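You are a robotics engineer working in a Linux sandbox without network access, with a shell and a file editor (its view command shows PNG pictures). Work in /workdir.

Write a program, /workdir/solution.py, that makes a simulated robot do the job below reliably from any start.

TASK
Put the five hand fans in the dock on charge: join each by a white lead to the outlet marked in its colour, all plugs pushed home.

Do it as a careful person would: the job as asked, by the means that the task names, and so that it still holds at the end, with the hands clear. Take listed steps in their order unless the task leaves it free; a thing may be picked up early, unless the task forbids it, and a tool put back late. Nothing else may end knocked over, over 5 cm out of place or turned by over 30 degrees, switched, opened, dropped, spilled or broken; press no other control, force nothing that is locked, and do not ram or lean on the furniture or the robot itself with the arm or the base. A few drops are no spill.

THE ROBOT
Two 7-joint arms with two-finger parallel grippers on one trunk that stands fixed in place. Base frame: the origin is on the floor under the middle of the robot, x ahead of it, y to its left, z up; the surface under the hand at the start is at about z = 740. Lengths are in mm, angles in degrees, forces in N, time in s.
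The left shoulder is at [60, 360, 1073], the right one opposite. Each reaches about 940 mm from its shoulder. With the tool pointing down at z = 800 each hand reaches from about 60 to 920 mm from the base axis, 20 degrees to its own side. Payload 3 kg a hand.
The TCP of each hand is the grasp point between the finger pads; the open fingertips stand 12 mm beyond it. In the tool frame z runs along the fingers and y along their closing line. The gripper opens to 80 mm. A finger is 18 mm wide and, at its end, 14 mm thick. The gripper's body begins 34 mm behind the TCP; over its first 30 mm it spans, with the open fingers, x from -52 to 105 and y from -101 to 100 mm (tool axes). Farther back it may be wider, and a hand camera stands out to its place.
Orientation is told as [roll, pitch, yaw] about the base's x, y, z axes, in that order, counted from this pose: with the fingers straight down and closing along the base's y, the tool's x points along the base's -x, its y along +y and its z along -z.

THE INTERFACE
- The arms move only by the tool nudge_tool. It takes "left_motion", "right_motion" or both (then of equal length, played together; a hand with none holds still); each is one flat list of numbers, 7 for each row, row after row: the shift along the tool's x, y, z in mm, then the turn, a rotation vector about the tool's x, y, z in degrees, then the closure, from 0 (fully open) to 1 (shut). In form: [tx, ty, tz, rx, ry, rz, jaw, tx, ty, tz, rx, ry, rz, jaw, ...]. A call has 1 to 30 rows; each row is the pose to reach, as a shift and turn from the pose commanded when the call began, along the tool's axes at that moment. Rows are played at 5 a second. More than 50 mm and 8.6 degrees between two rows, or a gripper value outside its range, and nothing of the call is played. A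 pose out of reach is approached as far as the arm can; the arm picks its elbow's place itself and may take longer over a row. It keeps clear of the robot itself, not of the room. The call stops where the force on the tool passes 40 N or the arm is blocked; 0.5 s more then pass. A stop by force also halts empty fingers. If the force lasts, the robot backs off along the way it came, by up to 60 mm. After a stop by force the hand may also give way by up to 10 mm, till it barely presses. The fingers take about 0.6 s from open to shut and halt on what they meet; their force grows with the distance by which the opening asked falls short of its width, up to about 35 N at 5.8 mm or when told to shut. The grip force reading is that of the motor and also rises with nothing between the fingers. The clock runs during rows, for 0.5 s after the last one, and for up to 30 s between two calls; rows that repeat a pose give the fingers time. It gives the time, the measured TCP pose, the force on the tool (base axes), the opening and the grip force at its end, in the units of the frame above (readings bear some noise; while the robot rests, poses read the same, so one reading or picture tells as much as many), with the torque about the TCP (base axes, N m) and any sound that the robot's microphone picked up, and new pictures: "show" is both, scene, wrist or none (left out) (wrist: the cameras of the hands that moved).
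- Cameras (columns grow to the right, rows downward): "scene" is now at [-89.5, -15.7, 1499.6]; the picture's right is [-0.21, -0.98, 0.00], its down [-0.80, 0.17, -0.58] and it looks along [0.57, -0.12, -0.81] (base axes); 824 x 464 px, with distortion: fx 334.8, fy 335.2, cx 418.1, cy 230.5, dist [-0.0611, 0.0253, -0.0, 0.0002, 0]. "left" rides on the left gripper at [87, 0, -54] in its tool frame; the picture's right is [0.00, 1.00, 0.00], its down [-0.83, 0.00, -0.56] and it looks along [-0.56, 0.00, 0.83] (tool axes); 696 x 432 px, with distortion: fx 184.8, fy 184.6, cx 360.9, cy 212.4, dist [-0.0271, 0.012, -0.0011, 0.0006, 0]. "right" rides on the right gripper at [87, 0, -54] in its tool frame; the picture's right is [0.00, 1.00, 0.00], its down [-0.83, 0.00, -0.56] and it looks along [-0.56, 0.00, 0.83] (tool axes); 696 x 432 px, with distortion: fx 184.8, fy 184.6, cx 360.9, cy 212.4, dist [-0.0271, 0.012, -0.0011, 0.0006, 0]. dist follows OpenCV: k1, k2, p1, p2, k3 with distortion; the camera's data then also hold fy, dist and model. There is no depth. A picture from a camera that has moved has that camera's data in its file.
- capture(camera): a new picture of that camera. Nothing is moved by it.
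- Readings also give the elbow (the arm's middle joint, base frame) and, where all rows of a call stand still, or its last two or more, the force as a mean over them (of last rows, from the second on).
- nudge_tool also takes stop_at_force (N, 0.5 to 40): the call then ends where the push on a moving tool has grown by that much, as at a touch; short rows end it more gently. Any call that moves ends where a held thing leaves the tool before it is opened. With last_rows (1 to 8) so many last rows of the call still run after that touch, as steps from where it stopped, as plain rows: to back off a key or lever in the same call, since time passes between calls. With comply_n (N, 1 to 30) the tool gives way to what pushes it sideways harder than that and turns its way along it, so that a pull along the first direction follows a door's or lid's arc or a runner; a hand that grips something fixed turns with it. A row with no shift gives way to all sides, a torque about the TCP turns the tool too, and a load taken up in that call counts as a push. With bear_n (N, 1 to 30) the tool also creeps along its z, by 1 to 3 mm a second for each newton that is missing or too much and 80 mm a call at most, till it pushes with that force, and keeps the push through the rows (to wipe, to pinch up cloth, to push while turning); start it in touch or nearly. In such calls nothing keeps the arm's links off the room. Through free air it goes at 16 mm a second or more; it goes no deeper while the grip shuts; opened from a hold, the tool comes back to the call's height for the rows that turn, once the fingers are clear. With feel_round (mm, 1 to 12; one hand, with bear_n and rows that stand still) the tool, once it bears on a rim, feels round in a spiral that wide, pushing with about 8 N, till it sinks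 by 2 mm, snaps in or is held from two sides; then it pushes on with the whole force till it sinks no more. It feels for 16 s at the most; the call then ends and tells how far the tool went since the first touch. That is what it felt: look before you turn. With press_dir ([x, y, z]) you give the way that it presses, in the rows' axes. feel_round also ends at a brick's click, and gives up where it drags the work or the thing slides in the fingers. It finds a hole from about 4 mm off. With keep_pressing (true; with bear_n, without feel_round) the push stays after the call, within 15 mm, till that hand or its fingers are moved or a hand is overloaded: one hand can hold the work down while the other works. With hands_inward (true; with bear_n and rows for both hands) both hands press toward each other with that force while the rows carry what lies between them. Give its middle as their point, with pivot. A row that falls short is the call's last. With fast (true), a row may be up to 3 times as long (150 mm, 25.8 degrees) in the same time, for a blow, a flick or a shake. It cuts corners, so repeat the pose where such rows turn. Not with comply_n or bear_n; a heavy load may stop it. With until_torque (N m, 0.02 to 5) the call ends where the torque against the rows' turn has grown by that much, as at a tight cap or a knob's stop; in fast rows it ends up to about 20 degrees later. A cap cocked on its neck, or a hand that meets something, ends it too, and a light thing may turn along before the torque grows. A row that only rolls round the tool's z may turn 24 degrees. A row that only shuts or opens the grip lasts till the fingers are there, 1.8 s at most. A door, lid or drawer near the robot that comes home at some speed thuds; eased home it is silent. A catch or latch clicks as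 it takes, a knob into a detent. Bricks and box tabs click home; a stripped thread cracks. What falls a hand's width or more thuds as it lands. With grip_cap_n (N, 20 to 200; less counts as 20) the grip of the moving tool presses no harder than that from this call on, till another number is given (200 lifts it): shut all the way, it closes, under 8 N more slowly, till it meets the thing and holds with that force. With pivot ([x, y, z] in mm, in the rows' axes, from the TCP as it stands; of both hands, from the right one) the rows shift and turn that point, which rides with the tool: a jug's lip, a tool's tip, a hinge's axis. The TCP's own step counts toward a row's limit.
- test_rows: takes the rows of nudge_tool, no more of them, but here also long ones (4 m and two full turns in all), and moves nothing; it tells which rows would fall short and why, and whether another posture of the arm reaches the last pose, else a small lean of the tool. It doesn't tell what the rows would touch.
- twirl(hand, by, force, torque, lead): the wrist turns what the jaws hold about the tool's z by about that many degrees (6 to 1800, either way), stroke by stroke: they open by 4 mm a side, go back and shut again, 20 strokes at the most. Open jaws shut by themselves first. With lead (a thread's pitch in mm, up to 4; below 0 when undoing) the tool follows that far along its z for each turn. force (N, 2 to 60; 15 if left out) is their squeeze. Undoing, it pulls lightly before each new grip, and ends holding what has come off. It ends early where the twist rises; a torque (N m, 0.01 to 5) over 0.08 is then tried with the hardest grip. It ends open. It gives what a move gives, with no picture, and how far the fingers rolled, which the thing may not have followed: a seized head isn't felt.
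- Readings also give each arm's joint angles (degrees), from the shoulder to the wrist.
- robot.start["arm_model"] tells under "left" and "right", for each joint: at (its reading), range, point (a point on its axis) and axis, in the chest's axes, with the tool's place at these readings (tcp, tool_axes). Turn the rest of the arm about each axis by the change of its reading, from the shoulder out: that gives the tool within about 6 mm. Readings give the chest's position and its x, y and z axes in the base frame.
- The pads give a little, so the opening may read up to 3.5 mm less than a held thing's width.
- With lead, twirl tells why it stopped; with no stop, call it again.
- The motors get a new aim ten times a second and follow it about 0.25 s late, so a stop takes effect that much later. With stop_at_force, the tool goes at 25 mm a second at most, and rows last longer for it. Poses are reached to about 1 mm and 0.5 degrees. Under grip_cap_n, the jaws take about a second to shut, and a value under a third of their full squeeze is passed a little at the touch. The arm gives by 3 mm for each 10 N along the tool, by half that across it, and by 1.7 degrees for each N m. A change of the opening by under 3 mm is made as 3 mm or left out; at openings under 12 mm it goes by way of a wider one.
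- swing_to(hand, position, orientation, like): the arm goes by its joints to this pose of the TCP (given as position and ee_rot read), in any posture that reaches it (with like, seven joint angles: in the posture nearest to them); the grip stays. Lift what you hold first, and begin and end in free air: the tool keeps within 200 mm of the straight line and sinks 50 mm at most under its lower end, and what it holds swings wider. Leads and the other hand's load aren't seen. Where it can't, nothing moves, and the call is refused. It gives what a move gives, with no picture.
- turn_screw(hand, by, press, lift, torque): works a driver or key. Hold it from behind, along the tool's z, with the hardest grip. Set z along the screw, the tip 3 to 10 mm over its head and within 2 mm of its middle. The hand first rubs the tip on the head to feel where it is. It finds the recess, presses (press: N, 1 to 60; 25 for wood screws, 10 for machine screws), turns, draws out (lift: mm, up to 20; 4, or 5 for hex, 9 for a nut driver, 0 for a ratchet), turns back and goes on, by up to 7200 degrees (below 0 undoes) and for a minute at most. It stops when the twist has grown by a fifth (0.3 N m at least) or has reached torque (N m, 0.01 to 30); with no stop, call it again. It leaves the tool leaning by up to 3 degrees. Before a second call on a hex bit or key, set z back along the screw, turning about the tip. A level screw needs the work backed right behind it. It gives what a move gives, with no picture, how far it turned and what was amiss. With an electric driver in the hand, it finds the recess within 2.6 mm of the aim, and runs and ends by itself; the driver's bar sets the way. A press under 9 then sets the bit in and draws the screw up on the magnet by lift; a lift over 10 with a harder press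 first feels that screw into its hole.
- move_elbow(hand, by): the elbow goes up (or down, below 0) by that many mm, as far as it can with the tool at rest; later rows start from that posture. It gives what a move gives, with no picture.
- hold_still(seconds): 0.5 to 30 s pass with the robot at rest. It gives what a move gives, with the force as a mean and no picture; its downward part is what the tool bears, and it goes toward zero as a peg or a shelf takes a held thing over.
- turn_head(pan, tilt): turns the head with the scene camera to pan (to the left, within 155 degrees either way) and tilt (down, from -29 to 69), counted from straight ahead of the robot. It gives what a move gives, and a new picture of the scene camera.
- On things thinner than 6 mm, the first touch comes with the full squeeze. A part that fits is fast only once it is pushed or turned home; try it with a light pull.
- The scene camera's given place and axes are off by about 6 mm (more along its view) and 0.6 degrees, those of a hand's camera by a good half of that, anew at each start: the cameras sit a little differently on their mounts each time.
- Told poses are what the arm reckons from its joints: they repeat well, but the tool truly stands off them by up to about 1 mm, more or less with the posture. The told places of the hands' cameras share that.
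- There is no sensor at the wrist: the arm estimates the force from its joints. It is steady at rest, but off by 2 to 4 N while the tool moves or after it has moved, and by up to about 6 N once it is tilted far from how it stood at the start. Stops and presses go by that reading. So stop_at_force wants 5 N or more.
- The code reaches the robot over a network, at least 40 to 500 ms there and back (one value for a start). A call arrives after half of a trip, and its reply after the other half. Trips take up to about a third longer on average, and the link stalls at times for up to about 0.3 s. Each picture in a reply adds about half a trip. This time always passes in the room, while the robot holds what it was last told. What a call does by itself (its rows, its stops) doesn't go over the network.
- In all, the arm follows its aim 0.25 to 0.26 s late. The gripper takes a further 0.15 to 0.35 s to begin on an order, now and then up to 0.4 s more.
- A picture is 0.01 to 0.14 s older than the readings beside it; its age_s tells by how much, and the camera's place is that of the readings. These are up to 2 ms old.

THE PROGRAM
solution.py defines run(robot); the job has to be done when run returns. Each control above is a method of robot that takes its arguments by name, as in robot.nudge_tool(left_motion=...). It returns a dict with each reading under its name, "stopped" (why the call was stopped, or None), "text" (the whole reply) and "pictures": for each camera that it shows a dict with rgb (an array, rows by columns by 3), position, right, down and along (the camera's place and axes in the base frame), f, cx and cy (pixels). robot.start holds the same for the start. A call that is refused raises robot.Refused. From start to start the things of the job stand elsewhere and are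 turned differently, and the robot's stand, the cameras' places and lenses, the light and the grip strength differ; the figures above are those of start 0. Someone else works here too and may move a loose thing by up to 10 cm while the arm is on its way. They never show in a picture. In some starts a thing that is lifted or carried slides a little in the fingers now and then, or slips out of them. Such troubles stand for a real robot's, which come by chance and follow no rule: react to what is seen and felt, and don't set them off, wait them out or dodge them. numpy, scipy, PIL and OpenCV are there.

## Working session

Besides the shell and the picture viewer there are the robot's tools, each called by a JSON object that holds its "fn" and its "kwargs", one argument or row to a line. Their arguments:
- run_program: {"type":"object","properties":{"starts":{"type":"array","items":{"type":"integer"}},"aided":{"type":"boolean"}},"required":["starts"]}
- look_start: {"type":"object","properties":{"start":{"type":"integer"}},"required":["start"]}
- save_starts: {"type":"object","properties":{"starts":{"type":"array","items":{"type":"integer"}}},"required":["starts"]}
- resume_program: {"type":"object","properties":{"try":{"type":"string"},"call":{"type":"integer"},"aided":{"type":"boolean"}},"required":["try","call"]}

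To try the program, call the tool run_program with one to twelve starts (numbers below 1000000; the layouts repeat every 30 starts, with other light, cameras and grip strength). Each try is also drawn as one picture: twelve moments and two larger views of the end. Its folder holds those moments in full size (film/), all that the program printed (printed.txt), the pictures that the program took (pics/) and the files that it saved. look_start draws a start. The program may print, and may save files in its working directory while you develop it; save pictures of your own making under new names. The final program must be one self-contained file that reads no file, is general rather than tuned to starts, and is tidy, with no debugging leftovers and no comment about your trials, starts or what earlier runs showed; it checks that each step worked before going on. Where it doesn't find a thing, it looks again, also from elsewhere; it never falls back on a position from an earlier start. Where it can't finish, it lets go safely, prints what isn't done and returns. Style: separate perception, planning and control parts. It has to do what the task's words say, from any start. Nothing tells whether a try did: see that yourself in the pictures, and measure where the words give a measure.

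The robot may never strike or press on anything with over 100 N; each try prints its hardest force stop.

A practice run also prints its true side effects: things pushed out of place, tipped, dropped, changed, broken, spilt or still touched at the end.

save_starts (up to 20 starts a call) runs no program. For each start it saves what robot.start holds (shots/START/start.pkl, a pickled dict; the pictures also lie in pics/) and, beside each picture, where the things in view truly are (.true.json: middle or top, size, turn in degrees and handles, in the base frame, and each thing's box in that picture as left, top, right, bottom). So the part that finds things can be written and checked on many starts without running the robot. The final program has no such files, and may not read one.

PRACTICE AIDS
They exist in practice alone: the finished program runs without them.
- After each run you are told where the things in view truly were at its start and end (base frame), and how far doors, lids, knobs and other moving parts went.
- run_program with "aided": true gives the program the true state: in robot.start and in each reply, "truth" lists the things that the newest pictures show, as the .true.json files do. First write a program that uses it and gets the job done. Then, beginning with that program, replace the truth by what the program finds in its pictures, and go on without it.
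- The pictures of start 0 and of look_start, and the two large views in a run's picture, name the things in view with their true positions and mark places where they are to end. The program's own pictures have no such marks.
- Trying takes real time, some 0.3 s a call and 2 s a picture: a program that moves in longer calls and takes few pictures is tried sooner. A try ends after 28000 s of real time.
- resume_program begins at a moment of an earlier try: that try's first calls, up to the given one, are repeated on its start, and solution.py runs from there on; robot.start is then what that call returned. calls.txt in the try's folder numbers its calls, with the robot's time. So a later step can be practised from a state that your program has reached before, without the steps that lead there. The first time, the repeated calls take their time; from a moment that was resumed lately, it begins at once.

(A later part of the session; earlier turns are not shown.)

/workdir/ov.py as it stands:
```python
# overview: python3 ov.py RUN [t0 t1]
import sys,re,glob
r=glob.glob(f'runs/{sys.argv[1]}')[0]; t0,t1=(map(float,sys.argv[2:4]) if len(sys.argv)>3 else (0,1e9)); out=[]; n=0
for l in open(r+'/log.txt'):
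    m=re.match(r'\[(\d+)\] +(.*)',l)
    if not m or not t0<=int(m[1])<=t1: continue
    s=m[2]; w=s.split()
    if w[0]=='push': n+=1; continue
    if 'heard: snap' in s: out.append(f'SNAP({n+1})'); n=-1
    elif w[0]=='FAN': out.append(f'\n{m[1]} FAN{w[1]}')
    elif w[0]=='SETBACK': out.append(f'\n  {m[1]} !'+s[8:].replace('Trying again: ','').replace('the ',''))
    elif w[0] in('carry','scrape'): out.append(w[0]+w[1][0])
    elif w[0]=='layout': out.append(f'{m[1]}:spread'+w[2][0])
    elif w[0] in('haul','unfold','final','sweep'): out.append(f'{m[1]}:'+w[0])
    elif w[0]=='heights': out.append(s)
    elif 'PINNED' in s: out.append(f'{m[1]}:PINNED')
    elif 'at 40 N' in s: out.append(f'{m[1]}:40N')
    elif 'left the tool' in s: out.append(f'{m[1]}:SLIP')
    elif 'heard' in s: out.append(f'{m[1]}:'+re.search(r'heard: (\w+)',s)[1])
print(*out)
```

```bash
cd /workdir && cat src/f_plan.py
```

```text
# ============================================================================
# Planning
# ============================================================================

# A plug is taken with the hand leaning back over its cord, and put in with the hand leaning forward.
GRASP_TILT = -48.0
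INSERTION_TILT = {LARGE: 42.0, SMALL: 39.5}   # the lesser keeps the camera off the hub
GRASP_BACK = {LARGE: 6.0, SMALL: 7.0}      # how far behind the plug's middle the TCP goes
CLEAN = 7.0                                # a grasp that costs less has a good hold and takes no cord with it
TRAVEL_HEIGHT = 175.0                      # of the TCP over the table
TETHER_REACH = 278.0                       # how far from one plugged end the other may be laid down
LANDING_X = -130.0                         # where, in the dock's frame, a hanging plug is let down
RUN_IN = 22.0                              # a plug is drawn forward as it is laid down, which straightens its cord
STRAIGHT_LEAD = 385.0                      # between the plugs of a lead that is laid out
HANGING = 40.0                             # how far behind the TCP the cord hangs from a plug in the fingers
HANGING_HEIGHT = 446.0                     # at which a plug is held for its lead to hang clear of the table
DEEP_OVERLAP = 1200.0                      # the area, in mm², from which two leads' cords may be wound round each other


@dataclass
class Station:
    """A pose of the TCP. The yaw isn't wrapped, so it tells which way round the wrist goes."""
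    p: np.ndarray
    yaw: float = 0.0
    tilt: float = 0.0
    roll: float = 0.0

    @property
    def angles(self):
        return vec(self.yaw, self.tilt, self.roll)

    @property
    def pose(self):
        return Pose(self.p, tool_axes(*self.angles))

    def shifted(self, shift):
        return replace(self, p=self.p + shift)

    def at_height(self, z):
        return replace(self, p=vec(self.p[0], self.p[1], z))

    def toward(self, other, share):
        return Station(self.p + share * (other.p - self.p), *(self.angles + share * (other.angles - self.angles)))

    def following(self, before, after):
        """This station, moved over the table as a plug is from one pose to another."""
        swing = wrap(heading(after.R[:, 0]) - heading(before.R[:, 0]))
        return Station(after.p + turn(0, 0, swing) @ (self.p - before.p), self.yaw + swing, self.tilt).at_height(self.p[2])


def camera_station(place, yaw=0.0, tilt=CAMERA_DOWN_TILT):
    return Station(place - tool_axes(yaw, tilt) @ CAMERA_IN_TOOL, yaw, tilt)


def wrist_yaw(hand, yaw):
    """The equal yaw that lies in this wrist's range."""
    return SIDE[hand] * ((SIDE[hand] * yaw + 215) % 360 - 215)


def fingertip_depth(tilt):
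    """How far the fingers' lowest edge lies below the TCP."""
    return 12 * np.cos(np.radians(tilt)) + 9 * abs(np.sin(np.radians(tilt)))


@lru_cache
def hand_points(opening, shut_to=None):
    """Points on the underside of the hand, with the fingers' way from this opening to a narrower one."""
    inside = (opening if shut_to is None else shut_to + 3) / 2
    fingers = [(x, side * y, z) for side in (1, -1) for z, half, inner, outer in
               ((12, 9, 0, 14), (8, 9, 0, 14.5), (2, 9, 0, 15), (-4, 9, 0, 15), (-10, 10, 2, 21), (-16, 11, 4, 27),
                (-25, 12, 5, 31))
               for x in np.linspace(-half, half, 5) for y in np.linspace(inside + inner, opening / 2 + outer, 6)]
    body = [(x, y, z) for y in np.linspace(-106, 106, 28)
            for x, z in ((0, -32), (-23, -32), (23, -32), (-32, -42), (32, -42), (-34, -62), (34, -62))]
    block = [(x, y, z) for y in np.linspace(-27, 27, 9) for x, z in ((-42, -43), (-52, -43), (-52, -52), (-53, -65),
                                                                     (-54, -80), (-47, -110), (-47, -135))]
    camera = [(x, y, z) for y in (-18, 0, 18) for x, z in ((55, -52), (74, -50), (91, -44), (110, -66))]
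    return np.array(fingers + body + block + camera, float)


def obstacles(dock, holes):
    """Boxes, in the dock's frame, round the dock and the plugs that stand in these holes."""
    return DOCK_BOXES + [(p - (9, 12, 0), p + (9, 12, 48)) for p in map(dock.frame.local, holes)]


def lies_across(cord, plug):
    """Whether a cord runs over this plug's body, and so might ride along between the fingers."""
    x, y, _ = Pose(plug.pose.p, turn(0, 0, heading(plug.axis))).local(cord).T
    return plug.pitch < 3 and ((abs(x - 1) < plug.shape.body[0] / 2) & (abs(y) < plug.shape.body[1] / 2 - 3)).any()


class Relief:
    """Heights over the table of all that is in the hand's way when it goes for one plug, or for a cord."""

    def __init__(self, survey, leads, plug=None, with_own_cord=True):
        self.survey, self.table = survey, survey.dock.table
        self.heights = np.where(survey.white > 0.6, 2 * CORD_RADIUS, -np.inf).astype(np.float32)
        self.without([plug] if plug else [])
        self.pinned = bool(plug) and any(lies_across(lead.cord, plug) for lead in leads if lead.cord is not None)
        for lead in sorted(leads, key=lambda lead: plug not in lead.plugs):
            if lead.cord is not None and plug not in lead.plugs:
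                self._stroke(lead.cord, 2, 2 * CORD_RADIUS)
            elif lead.cord is not None and not with_own_cord:
                near, far = np.array_split(lead.cord if plug is lead.small else lead.cord[::-1], 2)
                self._stroke(near, 11, -np.inf)
                self._stroke(far, 4, 2 * CORD_RADIUS)
        for other in survey.plugs:
            if other is not plug:
                self._stroke(other.spine(7)[1:-1], other.shape.body[1] - 3, 2 * other.pose.p[2] - other.lowest
                             - self.table + 1)
        x, y = np.meshgrid(survey.XS, survey.YS, indexing="ij")
        for low, high in survey.boxes:
            inside = (x > low[0] - 2) & (x < high[0] + 2) & (y > low[1] - 2) & (y < high[1] + 2)
            self.heights[inside] = np.maximum(self.heights[inside], high[2] + HUB_HEIGHT + 1.5)

    def _stroke(self, points, width, height):
        mask = np.zeros(self.heights.shape, np.uint8)
        line = np.column_stack(self.survey.cell(np.array(points))[::-1]).astype(np.int32)
        cv2.polylines(mask, [line], False, 1, int(round(width / Survey.CELL)))
        self.heights[mask > 0] = height

    def without(self, plugs, cord=None):
        """Count these plugs, and this cord, as taken away."""
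        for plug in plugs:
            self._stroke([plug.tail - 6 * plug.axis, plug.pose.p + 17 * plug.axis], plug.shape.body[1] + 9, -np.inf)
        if cord is not None:
            self._stroke(cord, 11, -np.inf)
        return self

    def blockage(self, points):
        """Per set of points: (how many touch cords alone, how deep the deepest lies in something taller)."""
        heights = self.heights[self.survey.cell(points)]
        depth = heights - (points[..., 2] - self.table)
        tall = heights > 2 * CORD_RADIUS
        return ((depth > 0) & ~tall).sum(-1), np.where(tall, np.maximum(depth, 0), 0).max(-1)


def clear_of(relief, station, margin=15.0):
    """This station, raised if need be till the hand has room over what stands on the table."""
    depth = relief.blockage(station.shifted(-margin * UP).pose.apply(hand_points(30.0)))[1]
    return station.shifted(depth * UP)


@dataclass
class Grasp:
    station: Station
    opening: float
    cost: float = 0.0
    slack: float = 0.0      # for a grasp on a cord, how much of it lies between the fingers and the plug


@dataclass
class Layout:
    """How a lead is taken by one plug and laid out straight, and the poses of its plugs after that."""
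    plug: Plug
    grasp: Grasp
    way: list
    small: Pose
    large: Pose


def leaning_station(hand, plug, table, askew=0.0):
    """Where the hand takes a plug so that it can put it in. The fingers straighten a plug that lies askew."""
    yaw = heading(plug.axis) + 180 + askew
    place = plug.pose.p + GRASP_BACK[plug.shape] * direction(yaw)
    return Station(vec(place[0], place[1], table + fingertip_depth(GRASP_TILT)), wrist_yaw(hand, yaw), GRASP_TILT)


def leaning_grasp(hand, plug, relief):
    """The leaning grasp, if the plug lies flat on bare table and the hand has room; else None."""
    width = plug.shape.body[1]
    bed = lying(plug.shape, plug.pose.p, heading(plug.axis), relief.table - 3).apply(
        [(x, side * (width / 2 + y), 0) for x in range(-16, 23, 3) for y in (2, 4, 6) for side in (1, -1)])
    flat = plug.roll <= 15 and abs(plug.pitch) <= 6 and plug.lowest <= relief.table + 2.5
    if not flat or relief.pinned or relief.blockage(bed)[0] > 2:
        return None
    for askew, gap in ((0, 5), (0, 3), (8, 5), (-8, 5)):
        station = leaning_station(hand, plug, relief.table, askew)
        cords, depth = relief.blockage(station.pose.apply(hand_points(width + 2 * gap, width)))
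        if cords < 3 and depth == 0 and -130 < SIDE[hand] * station.yaw < 125:
            return Grasp(station, width + 2 * gap)
    return None


def faces_tip(station, plug):
    """Whether the camera is on the side of the plug's tip, as in the leaning grasp."""
    return direction(station.yaw) @ plug.axis < 0


def upright_grasps(hand, plug, relief, leans=(0, -15, 15)):
    """Grasps from above that have room, best first. Those that touch no cord cost less than CLEAN."""
    grasps, width = [], plug.shape.body[2 if plug.on_edge else 1]
    for along, rise, flip, lean, gap in itertools.product((0, -5, 5, -10, 10), (1.2, 4.3), (180, 0), leans, (5, 3)):
        place = plug.pose.p + along * plug.axis
        height = max(relief.table, place[2] - plug.shape.body[2] / 2 - 2) + rise + fingertip_depth(lean)
        station = Station(vec(place[0], place[1], height), wrist_yaw(hand, heading(plug.axis) + flip), lean)
        cords, depth = relief.blockage(station.pose.apply(hand_points(width + 2 * gap, width)))
        if depth == 0:
            cost = min(cords, 12) + 0.1 * cords + 0.15 * abs(along) + 2.5 * (rise - 1.2) + 0.08 * abs(lean)
            grasps.append(Grasp(station, width + 2 * gap, cost + 0.5 * (5 - gap) + CLEAN * relief.pinned))
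    return sorted(grasps, key=lambda grasp: grasp.cost + CLEAN / 2 * (not faces_tip(grasp.station, plug)))


def cord_grasps(hand, cord, evidence, relief):
    """Grasps from above on a cord, given from its plug on, that have room and take nothing else; best first."""
    grasps, dock = [], relief.survey.dock
    local = dock.frame.local(cord)
    for k in range(1, len(cord) - 2):
        way, height = unit(cord[k + 2] - cord[k - 1]), cord[k, 2] - relief.table
        if evidence[max(k - 2, 0):k + 3].mean() < 0.55 or abs(way[2]) > 0.9 or local[k, 0] < dock.edge + 14:
            continue
        for swing, overlap, opening in itertools.product((0, -25, 25, 180, 155, 205), (9, 4.5, 0.5), (22, 13)):
            tips = max(height - overlap, 0.0) if height > 7 else 0.0
            station = Station(vec(*cord[k, :2], relief.table + tips + fingertip_depth(0)),
                              wrist_yaw(hand, heading(way) + swing))
            cords, depth = relief.blockage(station.pose.apply(hand_points(opening, 8.0)))
            if depth == 0 and cords < 3:
                cost = (0.1 * k * CORD_STEP + 0.1 * abs(wrap(2 * swing)) + 0.02 * abs(station.yaw) + 2 * cords
                        + 0.7 * (9 - overlap) + 3 * (opening < 20) * (1 + (height > 7)) + 4 * (local[k, 0] > 10))
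                grasps.append(Grasp(station, opening, cost, (k + 1) * CORD_STEP))
    return sorted(grasps, key=lambda grasp: grasp.cost)


def hauling_way(hand, grasp, plug, way, place, relief, tether):
    """Stations by which a plug is lifted on its cord, which runs this way in the fingers, and laid down at a place.

    None if the cord's other end would be pulled."""
    start, axis, hang = grasp.station, place.R[:, 0], grasp.slack + plug.shape.length
    yaw = start.yaw + np.clip(wrap(heading(-axis) - heading(way)), -70, 70)
    yaw = yaw if wrist_yaw(hand, yaw) == yaw else start.yaw
    tip = vec(*(place.p + axis * plug.shape.length / 2)[:2], relief.table + fingertip_depth(0))
    below = np.vstack([np.linspace(a, b, 30) for a, b in ((plug.pose.p, start.p), (start.p, tip))])
    rise = hang if tether is None else min(hang, 130.0)
    height = rise + max(relief.blockage(np.column_stack([below[:, :2], np.full(60, relief.table)]))[1], 0)
    laying = [Station(tip - back * axis + up * UP, yaw) for back, up in
              ((18, height), (18, 0.8 * rise), (0.65 * hang, 0.45 * rise), (0.95 * hang, 5.0))]
    for k, station in enumerate(laying):
        depth = relief.blockage(station.pose.apply(hand_points(grasp.opening + 8)))[1]
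        laying[k] = station.shifted((depth + 8) * (depth > 0) * UP)
    stations = [start.at_height(max(laying[0].p[2], start.p[2] + 20))] + laying
    if tether is None or all(np.linalg.norm(s.p - tether - 35 * UP) < CORD_LENGTH - 45 - grasp.slack for s in stations):
        return stations
    return None


def leaning_over(start, goal, table):
    """Stations by which the fingers, on both sides of a plug, go from an upright grasp to the leaning one."""
    stations = [start.toward(replace(goal, yaw=start.yaw), share) for share in np.linspace(0, 1, 8)[1:]]
    return [station.at_height(table + fingertip_depth(station.tilt) + 2.0) for station in stations]


def scrapes(hand, plug, relief):
    """Strokes of a fingertip's edge that draw a flat plug out to where it can be grasped, best first.

    Each is (station, shift)."""
    width, top, options = plug.shape.body[1], 2 * plug.pose.p[2] - plug.lowest, []
    track = [(x, y, 0) for x in np.linspace(-0.4, 0.45, 10) * plug.shape.length for y in np.linspace(0, 1, 10)]
    for yaw, length in itertools.product(heading(plug.axis) + vec(90, -90), (14, 22, 30)):
        shift = -length * direction(yaw)
        swept = vec(*plug.pose.p[:2], relief.table + 1) + np.array(track) @ [
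            direction(heading(plug.axis)), shift * (1 + (width / 2 + 3) / length), UP]
        cords, depth = relief.blockage(swept)
        grasps = [upright_grasps(hand, Plug(plug.shape, plug.pose.shifted(shift * (1 + error / length))), relief, (0,))
                  for error in (-3, 1)]
        cost = 0.1 * length + np.mean([min([grasp.cost for grasp in some], default=np.inf) for some in grasps])
        if depth > 0 or cost > CLEAN + 3:
            continue
        for tilt, beyond, along in itertools.product((30, 24, 18), (2.0, 0.5, -1.0), (0, 7, -7)):
            edge = plug.pose.p + (width / 2 + beyond) * direction(yaw) + along * plug.axis
            edge[2] = top - 3.2
            start = Station(edge - tool_axes(yaw, tilt) @ (9, 0, 12), wrist_yaw(hand, yaw), tilt)
            hull = start.pose.apply(hand_points(3.0)) + np.linspace(0, 1, 4)[:, None, None] * shift
            if relief.blockage(hull.reshape(-1, 3))[1] == 0:
                options.append((cost + 0.3 * cords - 1.5 * beyond + 0.15 * abs(along) - 0.05 * tilt
< truncated lines 277-303 >
...ack in (130, 0))
    strain = np.maximum(wrist - 630, 0) + np.maximum(300 - wrist, 0) + np.maximum(275 - upright, 0)
    return (4 * np.minimum(cords, 10) + 0.5 * cords + 100 * (depth > 0) + 5 * depth + 0.5 * strain + 0.03 * abs(yaw)
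            + 0.2 * max(SIDE[hand] * yaw - 75, 0))


def remoteness(spots, hole, avoid):
    """The cost of spots that are far from a hole, if one is given, or within some (point, radius) to be avoided."""
    cost = sum(20.0 * (np.linalg.norm(spots - point, axis=1) < radius) for point, radius in avoid)
    return cost if hole is None else cost + 0.4 * np.maximum(abs(spots - hole)[:, 1] - 250, 0)


def resting_places(hand, plug, lead, relief, span, hole, avoid, reach=TETHER_REACH):
    """(cost, pose), best first, in which a plug could be laid on bare table with room for the hand to lean over.

    hole, if any, is the next that its lead goes into. A cord that is pushed back, kinked or turned far would spring
    or twist."""
    dock, shape, tether = relief.survey.dock, plug.shape, lead.socket
    anchor = tether if lead.cord is None else lead.cord[len(lead.cord) // 2]
    anchor = plug.tail - 150 * plug.axis if anchor is None else anchor
    spots = table_spots(hand, relief, span)
    if tether is not None:
        spots = spots[np.linalg.norm(spots - tether, axis=1) < reach]
    distance = np.linalg.norm(spots - plug.pose.p, axis=1)
    penalty = 0.1 * distance + 0.3 * np.maximum(distance - 150, 0) + remoteness(spots, hole, avoid)
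    if tether is None:
        penalty += 0.25 * np.maximum(np.linalg.norm(plug.pose.p - anchor) - np.linalg.norm(spots - anchor, axis=1), 0)
        penalty += 30 * plug.on_edge * (distance < 60)
    elif plug.on_edge:      # an arch of cord that leans to one side twists it; drawn taut to the other side, it doesn't
        wanted = -np.copysign(25, bearing(dock, tether, plug.pose.p))
        penalty += 3 * abs(bearing(dock, tether, spots) - wanted) + reach - np.linalg.norm(spots - tether, axis=1)
    else:
        penalty += 0.6 * np.maximum(abs(bearing(dock, tether, spots)) - 20, 0)
    options = []
    for yaw in SIDE[hand] * np.arange(-105, 106, 15):
        trailing = anchor - spots - 25 * direction(yaw)
        kink = abs(wrap(np.degrees(np.arctan2(trailing[:, 1], trailing[:, 0])) - yaw))
        swing = abs(wrap(yaw + 180 - heading(plug.axis)))
        cost = (penalty + crowding(hand, shape, relief, spots, yaw) + 0.3 * np.maximum(kink - 25, 0)
                + 0.08 * swing + 0.5 * max(swing - 50, 0) * (not plug.on_edge))
        options += [(cost[i], lying(shape, spots[i], yaw + 180, relief.table)) for i in np.argsort(cost)[:2]]
    return sorted(options, key=lambda option: option[0])


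def straight_places(hand, relief, hole, avoid):
    """Poses (small plug, large plug), best first, in which a lead could lie straight on the table."""
    dock, options = relief.survey.dock, []
    spots = table_spots(hand, relief, (dock.edge + 48, -40))
    for yaw in dock.yaw + vec(90, -90, 75, -75, 60, -60):
        ends = spots + STRAIGHT_LEAD * direction(yaw)
        strip = plane_grid(Pose(0.5 * UP, turn(0, 0, yaw)), np.arange(30, STRAIGHT_LEAD + 70, 5), (-14, 0, 14))
        crossed, bumped = relief.blockage(spots[:, None] + strip.reshape(-1, 3))
        cords, depth = relief.blockage(ends[:, None] + Station(13 * UP, yaw).pose.apply(hand_points(40.0)))
        cost = (crowding(hand, SMALL, relief, spots, yaw) + remoteness(spots, hole, avoid) + 6 * bumped + 3 * depth
                + 0.5 * np.minimum(cords, 20) + 0.4 * crossed + 0.02 * abs(spots - hole)[:, 1]
                + 0.05 * abs(dock.frame.local(spots)[:, 0] - LANDING_X - 20) + 0.1 * (90 - abs(yaw)))
        usable = ((abs(ends[:, 1]) < 500) & (abs(dock.frame.local(ends)[:, 1]) < 470) & (SIDE[hand] * ends[:, 1] > -250)
                  & (bumped < 15) & (depth < 15))
        options += [(cost[i], lying(SMALL, spots[i], yaw + 180, relief.table), lying(LARGE, ends[i], yaw, relief.table))
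                    for i in np.argsort(cost) if usable[i]][:12:3]
    return [option[1:] for option in sorted(options, key=lambda option: option[0])[:10]]


def spreading_way(hand, start, plug, stages, place, far_place, crosswise, relief):
    """Stations by which a plug, gripped from above, is lifted by stages (point, height) till its lead hangs free, and
    is then drawn down to a place so that the other plug comes to lie at far_place.

    Held crosswise, it gives that one a quarter turn."""
    run = place.R[:, 0]
    if crosswise:
        place = Pose(place.p, turn(0, 0, -90 * np.sign(run[1])) @ place.R)
    end = start.following(plug.pose, place)
    end = replace(end, yaw=wrist_yaw(hand, end.yaw))
    depth = relief.blockage(end.pose.apply(hand_points(40.0)))[1]

    def above(point, height, station=end):
        trailing = min(height / 250, 1) * HANGING * turn(0, 0, station.yaw - start.yaw) @ plug.axis
        return replace(station, p=vec(*point[:2], relief.table + height) + trailing * (1, 1, 0))
    top, tip = HANGING_HEIGHT, far_place.p - 50 * run
    return [*[above(*stage, start) for stage in stages], *[above(tip, top)] * 8, above(tip, top - 45),
            above(tip + 80 * run, top - 85), above(tip + 210 * run, top - 190), end.shifted(45 * UP - 20 * run),
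            end.shifted((depth + 6) * UP)]


def outline(lead):
    """The convex patch of table that a lead takes up. A cord that wasn't followed is taken to lie in a U."""
    points = lead.cord if lead.cord is not None else np.vstack(
        [plug.pose.apply(box_corners((-205, -20, 0), (-25, 20, 0))) for plug in lead.plugs])
    return cv2.convexHull(points[:, :2].astype(np.float32))


def entangled_with(lead, leads):
    """The loose lead, if any, that lies so deep in this one that it might hang on it when it is lifted."""
    coiled = [one for one in leads if one.socket is None
              and (len(one.plugs) < 2 or apart(*one.plugs) < 0.7 * STRAIGHT_LEAD)]
    overlaps = {other: cv2.intersectConvexConvex(outline(lead), outline(other))[0]
                for other in coiled if other is not lead and lead in coiled}
    debug("  overlaps", [round(a) for a in overlaps.values()]) if any(overlaps.values()) else 0  #DBG
    return max((other for other in overlaps if overlaps[other] > DEEP_OVERLAP), key=overlaps.get, default=None)


def unfolding_ways(hand, start, plug, beside, relief):
    """Ways, best first, to open the U of a lead: its plug, gripped from above, is swung round the U's bend, over
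    the plug that lies beside it. Each is (the plug's place, stations)."""
    dock, bend = relief.survey.dock, plug.tail - 165 * plug.axis
    sense, ways = np.sign(np.cross(plug.axis, beside.pose.p - plug.pose.p)[2]), []
    for radius, swing in itertools.product((160, 135, 110, 85), (160, 145, 130, 115)):
        yaw = heading(plug.axis) + sense * swing
        place = lying(plug.shape, bend + radius * direction(yaw), yaw, relief.table)
        end = start.following(plug.pose, place)
        on_table = abs(place.p[1]) < 545 and dock.frame.local(place.p)[0] > dock.edge + 25
        in_range = -215 < SIDE[hand] * end.yaw < 170
        if on_table and in_range and relief.blockage(end.pose.apply(hand_points(30.0)))[1] == 0:
            ways.append((place, [start.toward(end, share).shifted(height * UP) for share, height in
                                 ((0, 40), (0.2, 100), (0.5, 145), (0.8, 100), (1, 30), (1, 3))]))
    return ways


def insertion_station(hole, held, dock, height, tilt=None):
    """The station at which the held plug (given in tool axes) stands upright with its tip this high over a hole."""
    if tilt is None:
        tilt = 90 - np.degrees(np.arctan2(held.axis[2], held.axis[0]))
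    tip = held.pose.p + held.axis * held.shape.length / 2
    return Station(hole + height * UP - tool_axes(dock.yaw, tilt) @ tip, dock.yaw, tilt)


def leaning_mouth(hole, held, dock, lean):
    """The station at which the held plug's tip meets a hole, with the plug leaning this far toward the robot.

    Where the hand can't lean so far it is drawn back instead, and the plug turns in the fingers."""
    beyond = max(lean - (3 if held.shape is SMALL else 6), 0)
    station = insertion_station(hole, held, dock, 0, INSERTION_TILT[held.shape] + lean - beyond)
    return station.shifted(-0.42 * beyond * dock.frame.R[:, 0])


def next_trial(misses):
    """Where a plug that has missed its hole at these places is most likely to find it, and with what lean.

    Places are (x, y), in the dock's axes, from where the hole was expected. A plug that has turned in the fingers
    is off along x."""
    x, y = np.meshgrid(np.arange(-8, 10, 0.25), np.arange(-4, 4.1, 0.25), indexing="ij")
    chance = ((1 + ((x - 0.5) / 3.0) ** 2) * (1 + (y / 1.5) ** 2)) ** -2.0
    for missed_x, missed_y in misses:
        chance *= 1 - 0.95 * np.exp(-((x - missed_x) / 1.25) ** 4 - ((y - missed_y) / 1.05) ** 4)
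    best = np.argmax(ndimage.gaussian_filter(chance, (2.5, 2.0)))
    return x.flat[best], y.flat[best], np.interp(x.flat[best], (-6, -2, 1.5, 3), (-11, 0, 0, 3))


def landing_place(relief, socket):
    """A bare place in front of a socket on which the other plug of its lead can be let down."""
    dock = relief.survey.dock
    row = dock.frame.local(socket)[1]
    wanted = row + 0.3 * np.clip(row, -FAN_PITCH, FAN_PITCH) * (abs(row) < 1.5 * FAN_PITCH)
    ys = wanted + np.arange(-60, 61, 10)
    spots = plane_grid(dock.frame, [LANDING_X], ys, -HUB_HEIGHT)[0]
    bed = plane_grid(Pose(0.5 * UP, dock.frame.R), np.arange(-20, 70, 3), np.arange(-35, 36, 3)).reshape(-1, 3)
    cords, depth = relief.blockage(spots[:, None] + bed)
    return spots[np.argmin(0.3 * abs(ys - wanted) + np.minimum(cords, 40) + 3 * depth)]


def lifting_foot(dock, lead):
    """The place over which a lead is lifted off the table."""
    x, y, z = dock.frame.local(lead.middle)
    return dock.frame.apply((np.clip(x, LANDING_X, -50), y, z))


def dangling_way(start, over, foot, landing):
    """Stations from a leaning grasp to over a hole, by which the lead is lifted over foot till it hangs free, which
    parts it from other leads and undoes its coils, and is let down with its other plug on the landing place."""
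    def above(place, height):
        return replace(start, p=vec(*place[:2], landing[2] + height) - HANGING * direction(start.yaw))
    top = HANGING_HEIGHT
    lifted, down = above(foot, 250), above(landing, top - 70)
    return [start.toward(lifted, 0.35).at_height(landing[2] + 125), lifted, above(foot, top), *[above(landing, top)] * 6,
            down, down.toward(over, 0.4).at_height(landing[2] + 285), down.toward(over, 0.8).at_height(landing[2] + 205)]


def over_lane(dock, socket, lane, height, span):
    """The point over a lane, this high over the table, that is span away from the plug that stands in a socket."""
    x, row, z = dock.frame.local(socket)
    aside, rise = np.clip(lane - row, -130, 130), height - HUB_HEIGHT - z - 33
    return dock.frame.apply((x - np.sqrt(span ** 2 - aside ** 2 - rise ** 2), row + aside, height - HUB_HEIGHT))


def drawing_out(dock, lead, station):
    """Stations that draw a lifted plug toward the table's front till its plugged cord is nearly taut, first low and
    then higher. That takes the cord out from beside and under the fan's loop. The plug's tail faces the fan."""
    row = dock.frame.local(lead.socket)[1]
    lane = row + np.clip(lead.lane - row, -50, 50)
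    return [replace(station, p=over_lane(dock, lead.socket, lane, height, span))
            for height, span in ((48, 315), (150, 310))]


def arching_ways(start, over, lead, dock):
    """Ways from a leaning grasp to over a hole, by which a cord that is plugged into a fan at its other end is
    lifted clear of the fan's loop; best first."""
    ways, lifted = [], start.shifted(28 * UP)
    for tilt in (-25, 0, start.tilt):
        low, high = drawing_out(dock, lead, replace(start, yaw=dock.yaw, tilt=tilt))
        top = replace(high.toward(over, 0.45), p=over_lane(dock, lead.socket, dock.frame.local(high.p)[1], 265, 266))
        ways.append([lifted, low, high, top, over.at_height(lead.socket[2] + 175)])
    return ways + [[lifted, *ways[0][2:]], [lifted, *ways[0][3:]]]


def carrying_height(grasp, end, axis, relief):
    """How far a plug is lifted so that it and the hand clear all that lies on their way."""
    hull = np.vstack([hand_points(grasp.opening), box_corners((-33, -9, 0), (33, 9, 14))])
    behind = end.shifted(-RUN_IN * axis)
    swept = [a.toward(b, share).pose.apply(hull) for a, b in ((grasp.station, behind), (behind, end))
             for share in np.linspace(0, 1, 16)]
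    return relief.blockage(np.vstack(swept))[1] + 22


def carrying_way(start, end, axis, lift, lead, dock):
    """Stations by which a plug is taken to where it lies along this axis, with its cord lifted over things."""
    last = [end.shifted(lift * UP), end.shifted(10 * UP)]
    if lead.socket is None:
        extra = np.clip(0.5 * np.linalg.norm(end.p - start.p) - lift, 0, 50)
        return [start.shifted((lift + extra) * UP),
                end.shifted((lift + extra) * UP - (RUN_IN + 0.4 * extra) * axis)] + last
    facing = replace(end, yaw=end.yaw + wrap(dock.yaw - heading(-axis)))
    across = replace(end, p=over_lane(dock, lead.socket, dock.frame.local(end.p)[1], 150, 290))
    return [start.shifted(lift * UP), *drawing_out(dock, lead, facing), across] + last


def low_way(start, over):
    return [start.shifted(100 * UP + 26 * unit(over.p - start.p))]


def transfer_ways(start, over, lead, dock, landing):
    """The ways by which a plug of this lead can go from a leaning grasp to over its hole, best first."""
    if lead.socket is not None:
        return arching_ways(start, over, lead, dock) + [low_way(start, over)]
    foot = lifting_foot(dock, lead)
    return [dangling_way(start, over, landing + share * (foot - landing), landing) for share in (1, 0.5, 0)] + [
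        low_way(start, over)]


def next_fan(fans, dock):
    """Middle fans first, and none whose large plug would stand where the camera must go for a later one."""
    def blocks(fan):
        outlet = ROW[dock.outlet_of_fan[fan]] * OUTLET_PITCH
        return any(abs(outlet - ROW[other] * FAN_PITCH) < 30 for other in fans if other != fan)
    return min(fans, key=lambda fan: (blocks(fan), abs(ROW[fan]), fan))


def lead_for(fan, fans, leads, dock):
    """Of the leads that fall to this fan's side when all are shared out along the row, the one farthest in front."""
    places = dock.frame.local([lead.middle for lead in leads])
    doubts = [(lead.doubt + 150 * (len(lead.plugs) < 2)) ** 2 for lead in leads]
    cost = (places[:, 1] - FAN_PITCH * ROW[fans, None]) ** 2 + doubts
    cost[fans.index(fan)] -= 1e7
    shares = [j for i, j in zip(*linear_sum_assignment(cost)) if np.sign(ROW[fans[i]]) == np.sign(ROW[fan])]
    return leads[min(shares, key=lambda j: dock.frame.local([plug.pose.p for plug in leads[j].plugs])[:, 0].mean())]
```

```bash
cd /workdir && cat src/e_table.py src/e_trail.py
```

```text
# ============================================================================
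# Perception: the leads on the table
# ============================================================================

STEPS = np.array([(3, 0), (3, 1), (2, 1), (2, 2), (1, 2), (1, 3)])
STEPS = np.vstack([STEPS @ np.linalg.matrix_power([[0, 1], [-1, 0]], k) for k in range(4)])
STEP_ANGLES = np.degrees(np.arctan2(STEPS[:, 1], STEPS[:, 0]))


def oriented(profile, angle, radius):
    """A filter kernel from a profile(along, across), in cells."""
    x, y = np.mgrid[-radius:radius + 1, -radius:radius + 1]
    c, s, _ = direction(angle)
    return profile(c * x + s * y, c * y - s * x).astype(np.float32)


def cord_profile(along, across):
    kernel = (1 - (across / 1.3) ** 2) * np.exp(-0.5 * (across / 1.3) ** 2 - 0.5 * (along / 2.0) ** 2)
    return np.where(kernel > 0, kernel / kernel[kernel > 0].sum(), -kernel / kernel[kernel < 0].sum())


def plug_profile(along, across):
    body = (abs(along) < 6.5) & (abs(across) < 2.3)
    flanks = (abs(along) < 9) & (abs(across) > 5.5) & (abs(across) < 7.5)
    beyond = (abs(along) > 11.5) & (abs(along) < 14) & (abs(across) > 1.5) & (abs(across) < 5)
    return body / body.sum() - 0.35 * flanks / flanks.sum() - 0.35 * beyond / beyond.sum()


class Survey:
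    """What some pictures from above show on the table: white cells, the run of cords, and the plugs."""
    CELL = 2.0
    WELL_SEEN = 450.0       # the cost (distance times slant) up to which a view is trusted to show every plug
    XS, YS = np.arange(-280.0, 300.0, CELL), np.arange(-640.0, 640.0, CELL)

    def __init__(self, views, dock, boxes=DOCK_BOXES):
        self.dock, self.boxes, self.pictures = dock, boxes, views
        self.views = [view.without([dock.frame.apply(box_corners(*box)) for box in boxes]) for view in views]
        grid = plane_grid(dock.frame, self.XS, self.YS, CORD_RADIUS + 1 - HUB_HEIGHT)
        self.cost = np.full(grid.shape[:2], np.inf)
        self.white = np.zeros(grid.shape[:2], np.float32)
        self.colour = np.zeros(grid.shape, np.float32)
        self.ridge = np.zeros((len(STEPS) // 2,) + grid.shape[:2], np.float32)
        seeds = []
        for view in self.views:
            seeds += self._add(view, grid)
        self.known = np.isfinite(self.cost)
        self.plugs = self._identify(seeds)

    def _add(self, view, grid):
        ray = view.camera.p - grid
        slant = np.linalg.norm(ray, axis=2) / ray[..., 2]
        valid = view.sees(grid) & (slant < 2.2)
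        level = np.where(valid, view.sample(grid, view.whiteness), 9).astype(np.float32)
        ground = cv2.morphologyEx(level, cv2.MORPH_OPEN, np.ones((21, 21), np.uint8))
        white = np.clip((level - ground - 0.25) / 0.5, 0, 1) * valid
        inside = cv2.distanceTransform(valid.astype(np.uint8), cv2.DIST_L2, 3)
        cost = np.where(valid, slant ** 2 * ray[..., 2] + 60 * np.maximum(5 - inside, 0), np.inf)
        better = cost < self.cost
        self.cost[better], self.white[better] = cost[better], white[better]
        self.colour[better] = view.sample(grid)[better]
        for k, ridge in enumerate(self.ridge):
            ridge[better] = cv2.filter2D(white, -1, oriented(cord_profile, STEP_ANGLES[k], 5))[better]
        angles = np.arange(0, 180, 15)
        match = np.array([cv2.filter2D(white, -1, oriented(plug_profile, a, 15)) for a in angles])
        top = match.max(0)
        cells = np.argwhere((top > 0.62) & (top == ndimage.maximum_filter(top, 9)))
        return [(cost[i, j], i, j, angles[np.argmax(match[:, i, j])]) for i, j in cells]

    def _identify(self, seeds):
        found, tried = [], []
        for cost, i, j, angle in sorted(seeds):
            place = self.place((i, j))
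            settled = any(p.score > 0.6 and np.linalg.norm(p.spine(7)[1:-1] - place, axis=1).min() < 11 for p in found)
            poor = cost > min(1.6 * self.cost[i, j], self.WELL_SEEN + 150)
            if settled or poor or any(np.linalg.norm(place - t) < 3 for t in tried):
                continue
            tried.append(place)
            plug = identify_plug(self.views, place, self.dock.yaw + angle, self.dock.table)
            if plug and plug.score > 0.38:
                found.append(plug)
        plugs = []
        for plug in sorted(found, key=lambda p: -p.score):
            if all(np.linalg.norm(plug.spine(7)[2:-2, None] - p.spine(7)[1:-1], axis=2).min() > 7 for p in plugs):
                plugs.append(plug)
        return plugs

    def place(self, cells):
        cells = np.asarray(cells)
        return self.dock.frame.apply(np.stack([self.XS[cells[..., 0]], self.YS[cells[..., 1]],
                                               np.full(cells.shape[:-1], CORD_RADIUS - HUB_HEIGHT)], -1))

    def cell(self, points):
        local = self.dock.frame.local(points)
        return tuple(np.clip(np.rint((local[..., k] - axis[0]) / self.CELL), 0, len(axis) - 1).astype(int)
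                     for k, axis in enumerate((self.XS, self.YS)))

    def shows_well(self, point):
        return self.cost[self.cell(point)] < self.WELL_SEEN

    def front_edge(self):
        """The table's near edge, as x in the dock's frame: the first marked change of colour toward the robot."""
        shades = np.log(self.colour + 20)
        bare = self.known & (self.white < 0.1)
        rows = [i for i, x in enumerate(self.XS) if x < -90 and bare[i].sum() > 60]
        profile = np.array([np.median(shades[i][bare[i]], axis=0) for i in rows])
        change = np.linalg.norm(profile[4:] - profile[:-4], axis=1)
        marked = (change > 0.35 * change.max()) & (change == ndimage.maximum_filter(change, 9))
        return self.XS[rows[2 + np.flatnonzero(marked)[-1]]]

    @cached_property
    def _network(self):
        """A graph of (cell, heading) in which steps along a cord are cheap and bends and gaps are dear."""
        passable = cv2.dilate((self.white > 0.4).astype(np.uint8), np.ones((5, 5), np.uint8))
        passable[:4] = passable[-4:] = passable[:, :4] = passable[:, -4:] = 0
        cells = np.argwhere(passable)
        number = np.full(passable.shape, -1)
        number[tuple(cells.T)] = np.arange(len(cells))
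        sources, targets, costs, n = [], [], [], len(STEPS)
        for k, step in enumerate(STEPS):
            start = np.flatnonzero(number[tuple((cells + step).T)] >= 0)
            trail = [tuple((cells[start] + np.rint(step * share).astype(int)).T) for share in (0.5, 1.0)]
            lack = np.mean([1 - np.clip(self.ridge[k % (n // 2)][t] / 0.6, 0, 1) for t in trail], axis=0)
            gap = np.mean([1 - self.white[t] for t in trail], axis=0)
            cost = np.linalg.norm(step) * self.CELL * (0.1 + lack ** 2 + 4 * gap ** 2)
            for bend in range(-2, 3):
                sources.append(start * n + (k + bend) % n)
                targets.append(number[trail[1]] * n + k)
                costs.append(cost + 0.8 * bend ** 2 + 0.5 * (abs(bend) > 1))
        graph = sparse.csr_matrix((np.concatenate(costs), (np.concatenate(sources), np.concatenate(targets))),
                                  shape=(len(cells) * n,) * 2)
        return cells, graph

    def _nodes(self, plug, sign):
        cells, _ = self._network
        near = np.flatnonzero(np.linalg.norm((self.place(cells) - plug.tail)[:, :2], axis=1) < 3.5)
        ways = np.flatnonzero(abs(wrap(STEP_ANGLES + self.dock.yaw - heading(sign * plug.axis))) < 25)
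        return (near[:, None] * len(STEPS) + ways).ravel()

    def trace(self, plug, others):
        """For each other plug, (doubt, points) of the best run of cord from this plug to it."""
        cells, graph = self._network
        sources = self._nodes(plug, -1)
        runs = [(np.inf, None)] * len(others)
        if len(sources):
            cost, before, _ = dijkstra(graph, indices=sources, min_only=True, return_predecessors=True, limit=400)
            for k, other in enumerate(others):
                ends = self._nodes(other, 1)
                if len(ends) and np.isfinite(cost[ends].min()):
                    path = [ends[np.argmin(cost[ends])]]
                    while before[path[-1]] >= 0:
                        path.append(before[path[-1]])
                    points = self.place(cells[np.array(path[::-1]) // len(STEPS)])
                    length = np.linalg.norm(np.diff(points, axis=0), axis=1).sum()
                    runs[k] = (cost[path[0]] - 0.1 * length + 0.5 * abs(length - CORD_LENGTH), points)
        return runs


def plug_at(view, plug):
    """A plug as one close picture shows it where it was seen before, or None if it isn't there."""
    seen = best_of(refit([view], Plug(plug.shape, plug.pose.shifted(shift * plug.axis)), (4, 3, 2, 1.5))
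                   for shift in (0, -3, 3))
    if seen.score > 0.5 and apart(seen, plug) < 6:
        return seen
    return plug if rate_filling([view], Plug(plug.shape, plug.pose, 1.0)).score > 0.55 else None


def plug_near(view, plug, dock):
    """A plug that may have slid and swung a little since it was laid down flat, or None."""
    found = [refit([view], Plug(plug.shape, plug.pose.shifted(shift * plug.axis)), (4, 3, 2, 1.5))
             for shift in (0, -4, 4, -8, 8)]
    if best_of(found).score < 0.7:
        found += [other for other in Survey([view], dock).plugs if other.shape is plug.shape and apart(other, plug) < 35]
    return best_of(found) if best_of(found).score > 0.35 else None


@dataclass(eq=False)
class Lead:
    """A lead's plugs, as far as they lie on the table, and the run of its cord where it could be followed."""
    small: Plug = None
    large: Plug = None
    cord: np.ndarray = None
    doubt: float = 0.0
    socket: np.ndarray = None       # where its small plug is home, once it is
    lane: float = 0.0               # from then on, the y in the dock's frame over which its cord can be lifted

    def plug(self, shape):
        return self.small if shape is SMALL else self.large

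    @property
    def plugs(self):
        return [plug for plug in (self.small, self.large) if plug]

    @property
    def middle(self):
        if self.cord is not None:
            return self.cord.mean(0)
        return np.mean([plug.tail - 60 * plug.axis for plug in self.plugs], axis=0)


def apart(a, b, limit=np.inf):
    """How unlike two plugs lie."""
    if not (a and b):
        return limit
    return min(np.linalg.norm(a.pose.p - b.pose.p) + 0.2 * abs(wrap(heading(a.axis) - heading(b.axis))), limit)


def unlike(a, b):
    return apart(a.small, b.small, 100) + apart(a.large, b.large, 100)


def pair_plugs(survey, earlier):
    """Group the plugs into leads: by the run of the cords, by lying side by side, and by the earlier grouping.

    Plugs that were seen earlier and lie where this survey shows little are kept."""
    plugs = survey.plugs + [old for lead in earlier for old in lead.plugs if not survey.shows_well(old.pose.p)
                            and all(np.linalg.norm(old.pose.p - p.pose.p) > 16 for p in survey.plugs)]
    smalls, larges = ([p for p in plugs if p.shape is shape] for shape in (SMALL, LARGE))
    starts = [Lead(small) for small in smalls] + [Lead(socket=old.socket) for old in earlier if old.socket is not None]
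    runs = [survey.trace(small, larges) for small in smalls]
    cost = np.full((len(starts) + len(larges),) * 2, 60.0)
    cost[len(starts):, len(larges):] = 0
    for (i, start), (j, large) in itertools.product(enumerate(starts), enumerate(larges)):
        if start.small:
            beside = start.small.pose.local(large.pose.p)
            hints = [0.3 * unlike(Lead(start.small, large), old) for old in earlier]
            hints.append(5 + 2 * np.hypot(beside[0], abs(beside[1]) - 38)
                         + 60 * np.linalg.norm(start.small.axis - large.axis))
            cost[i, j] = 0.7 * min(runs[i][j][0], 130) + min(60, *hints) + 40 * (1.5 - start.small.score - large.score)
            if min(start.small.score, large.score) > 0.6 and apart(start.small, large) < CORD_LENGTH:
                cost[i, j] = min(cost[i, j], 105 + 0.08 * cost[i, j])
        else:
            seen = tether_evidence(survey, large, start.socket) if large in survey.plugs else 0.4
            debug("  tether", survey.dock.frame.local(large.pose.p)[:2].round(), seen) if seen and large in survey.plugs else 0  #DBG
            cost[i, j] = (15 + 100 * max(0.75 - large.score, 0) + 170 * max(0.62 - seen, 0)
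                          + 200 * (np.linalg.norm(large.tail - start.socket) > CORD_LENGTH + 40))
            for old in earlier:
                mine = old.socket is start.socket
                cost[i, j] += 0.15 * apart(large, old.large, 200) if mine else 35 * (apart(large, old.large) < 10)
    leads = []
    for i, j in zip(*linear_sum_assignment(cost)):
        lead = starts[i] if i < len(starts) else Lead()
        lead.large, lead.doubt = larges[j] if j < len(larges) else None, cost[i, j]
        if lead.small and lead.large and runs[i][j][0] < 100:
            lead.cord = runs[i][j][1]
        if lead.socket is not None or sum(plug.score for plug in lead.plugs) > 0.58:
            leads.append(lead)
    return leads


# ============================================================================
# Perception: a cord in space
# ============================================================================

CORD_STEP = 5.0
HIGHEST_ARCH = 125.0        # over the hub
BENDS = np.array([(0, 0, 0)] + [size * direction(a) for size, count in ((0.14, 6), (0.34, 9))
                                for a in np.arange(count) * 360 / count])[:, :2]


def inside_boxes(points, boxes, margin=0.0):
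    low, high = np.array(boxes, float).transpose(1, 0, 2)
    return ((points[..., None, :] > low - margin) & (points[..., None, :] < high + margin)).all(-1).any(-1)


def cord_evidence(views, points, ways):
    """How clearly the pictures show a white cord through these points along these ways, from 0 to 1."""
    total, weights = np.zeros(len(points)), np.full(len(points), 0.25)
    for view in views:
        pixels = view.project(points)
        along = view.project(points + ways) - pixels
        distance = np.linalg.norm(points - view.camera.p, axis=1)
        across = along[:, ::-1] * (1, -1) / (np.linalg.norm(along, axis=1)[:, None] + 1e-9)
        across *= (1.6 + CORD_RADIUS * view.focal[0] / np.maximum(view.camera.local(points)[:, 2], 40))[:, None]
        grid = (pixels + across * vec(0, -1, 1, -0.45, 0.45)[:, None, None]).astype(np.float32)
        middle, left, right, *flanks = cv2.remap(view.whiteness, grid, None, cv2.INTER_LINEAR)
        lighter = np.clip((middle - np.maximum(left, right)) / 0.3, 0, 1)
        borders = [np.clip(np.maximum(abs(flank - beside), middle - beside) / 0.2, 0, 1)
                   for flank, beside in zip(flanks, (left, right))]
        pale = np.clip((middle - view.white_level + 1.05) / 0.35, 0, 1)
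        weight = cv2.remap(view.clear, grid[:1], None, cv2.INTER_NEAREST)[0] * np.minimum(220 / distance, 1) ** 3
        total += weight * pale * (0.2 + 0.35 * lighter + 0.45 * borders[0] * borders[1])
        weights += weight
    return total / weights


def follow_cord(views, dock, start, way, length, goal=None):
    """The run of the cord that leaves this point this way, by a beam search through all the pictures.

    With a goal, it has to end there. Returns its points and the evidence for each."""
    points, ways, merit, trail = start[None], way[None], np.zeros(1), []
    for left in np.arange(length - CORD_STEP, -1, -CORD_STEP):
        side = np.cross(ways, np.where(abs(ways[:, 2:]) < 0.8, UP, UP[::-1]))
        side /= np.linalg.norm(side, axis=1)[:, None]
        ways = (ways[:, None] + BENDS @ np.stack([side, np.cross(ways, side)], 1)).reshape(-1, 3)
        ways /= np.linalg.norm(ways, axis=1)[:, None]
        parents, bends = np.divmod(np.arange(len(ways)), len(BENDS))
        points = points[parents] + CORD_STEP * ways
        local, evidence = dock.frame.local(points), cord_evidence(views, points, ways)
        solid = inside_boxes(local, DOCK_BOXES[:2], -2) | (local[:, 2] < 0.5 - HUB_HEIGHT) & (local[:, 0] > dock.edge)
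        merit = merit[parents] + evidence - 1.5 * (BENDS[bends] ** 2).sum(1) - solid - (local[:, 2] > HIGHEST_ARCH)
        if goal is not None:
            merit -= 0.1 * np.maximum(np.linalg.norm(points - goal, axis=1) - 0.97 * left - 12, 0)
        order = np.argsort(-merit)[:3000]
        cells = np.rint(np.hstack([points[order] / 1.5, ways[order] / 0.3])).astype(np.int64) @ 1009 ** np.arange(6)
        keep = order[np.sort(np.unique(cells, return_index=True)[1])[:450]]
        points, ways, merit = points[keep], ways[keep], merit[keep]
        trail.append((parents[keep], points, evidence[keep]))
    index, run = 0, []
    for parents, points, evidence in reversed(trail):
        run.append((*points[index], evidence[index]))
        index = parents[index]
    run = np.array(run[::-1])
    return run[:, :3], run[:, 3]


def first_crossing(survey, plug, other):
    """Where the cords from two plugs first cross: (point, the one's way there, the other's), or None."""
    cords = [follow_cord(survey.pictures, survey.dock, one.tail, -one.axis, 150)[0] * (1, 1, 0) for one in (plug, other)]
    meetings = np.argwhere(np.linalg.norm(cords[0][:, None] - cords[1], axis=2) < 6)
    if not len(meetings):
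        return None
    ends = [cord[k] for cord, k in zip(cords, meetings[0])]
    ways = [unit(end - (cord[k - 4] if k > 3 else one.tail * (1, 1, 0)))
            for cord, k, end, one in zip(cords, meetings[0], ends, (plug, other))]
    slant = np.cross(*ways)[2]
    if abs(slant) < 0.25:
        return None
    point = ends[0] + ways[0] * np.cross(ends[1] - ends[0], ways[1])[2] / slant
    return point + (survey.dock.table + 2 * CORD_RADIUS) * UP, *ways


def cord_height(views, point, way):
    """The height of a level cord near this point, from how it shifts sideways between these pictures."""
    across, offsets, found = np.cross(UP, way), np.arange(-9, 9.01, 0.1), []
    grid = point + offsets[:, None, None] * across + np.arange(-4, 5)[:, None] * way
    for view in [view for view in views if view.sees(grid).all()] or views:
        profile = -ndimage.gaussian_filter1d(view.sample(grid, view.whiteness).mean(1), 16, order=2)
        ray = point - view.camera.p
        found.append((ray @ across / -ray[2], offsets[np.argmax(profile - (abs(offsets) > 4.5))]))
    return point[2] + np.polyfit(*np.transpose(found), 1)[0]


def lies_under(views, point, way, other_way):
    """Whether the cord that passes a crossing this way lies lower, to both sides of it, than the other one."""
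    span = 8 / abs(np.cross(way, other_way)[2])
    own, other = (np.mean([cord_height(views, point + side * span * along, along) for side in (1, -1)])
                  for along in (way, other_way))
    debug("heights", own - point[2] + 4, other - point[2] + 4)  #DBG
    return own < other - 0.5


def follow_tether(survey, plug, socket):
    return follow_cord(survey.pictures, survey.dock, plug.tail, -plug.axis, CORD_LENGTH - 25, socket + 55 * UP)


def tether_evidence(survey, plug, socket):
    """How clearly a cord runs from this plug on the table to the plug that stands in this socket, from 0 to 1."""
    if np.linalg.norm(plug.tail - socket - 55 * UP) > CORD_LENGTH - 15:
        return 0.0
    _, evidence = follow_tether(survey, plug, socket)
    return (evidence.mean() + evidence[:40].mean()) / 2


def find_lane(survey, plug, socket):
    """The y, in the dock's frame, toward which a plugged cord can be lifted without catching under a fan's loop:
    the side on which it passes the loops if it lies low there, else that of its free plug."""
    cord, evidence = follow_tether(survey, plug, socket)
    cord, row = survey.dock.frame.local(cord), survey.dock.frame.local(socket)[1]
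    k = np.argmax(cord[:, 0] > 12)
    debug("  lane", cord[k], evidence[:k + 1].mean())  #DBG
    if k and cord[k, 2] < 15 and evidence[:k + 1].mean() > 0.5:
        return row + 1.5 * (cord[k, 1] - row)
    return cord[0, 1]
```

```bash
cd /workdir && python3 ov.py 057_start69 | cut -c1-220 | head -120
```

```text
78 FAN2 carrys SNAP(4) carryl SNAP(2) 
270 FAN1 SNAP(2) carryl SNAP(1) 
426 FAN3 carrys 
  482 !hand met something above table. SNAP(3) carryl carryl SNAP(2) 
732 FAN0 carrys carrys SNAP(2) carryl carryl SNAP(2) 
993 FAN4 1011:final 
1044 FAN4 
  1068 !no lead is in sight. carrys carrys 1165:thud 
  1190 !no lead is in sight. 
  1216 !no lead is in sight. 
  1245 !no lead is in sight. 
  1271 !no lead is in sight. 
  1301 !no lead is in sight. 
  1328 !no lead is in sight. 1349:final 
1383 FAN4 1404:final 
1438 FAN4 1459:final 
  1464 !Not done: small plug for fan 5 from left isn't home. 
  1464 !Not done: large plug for fan 5 from left isn't home.
```

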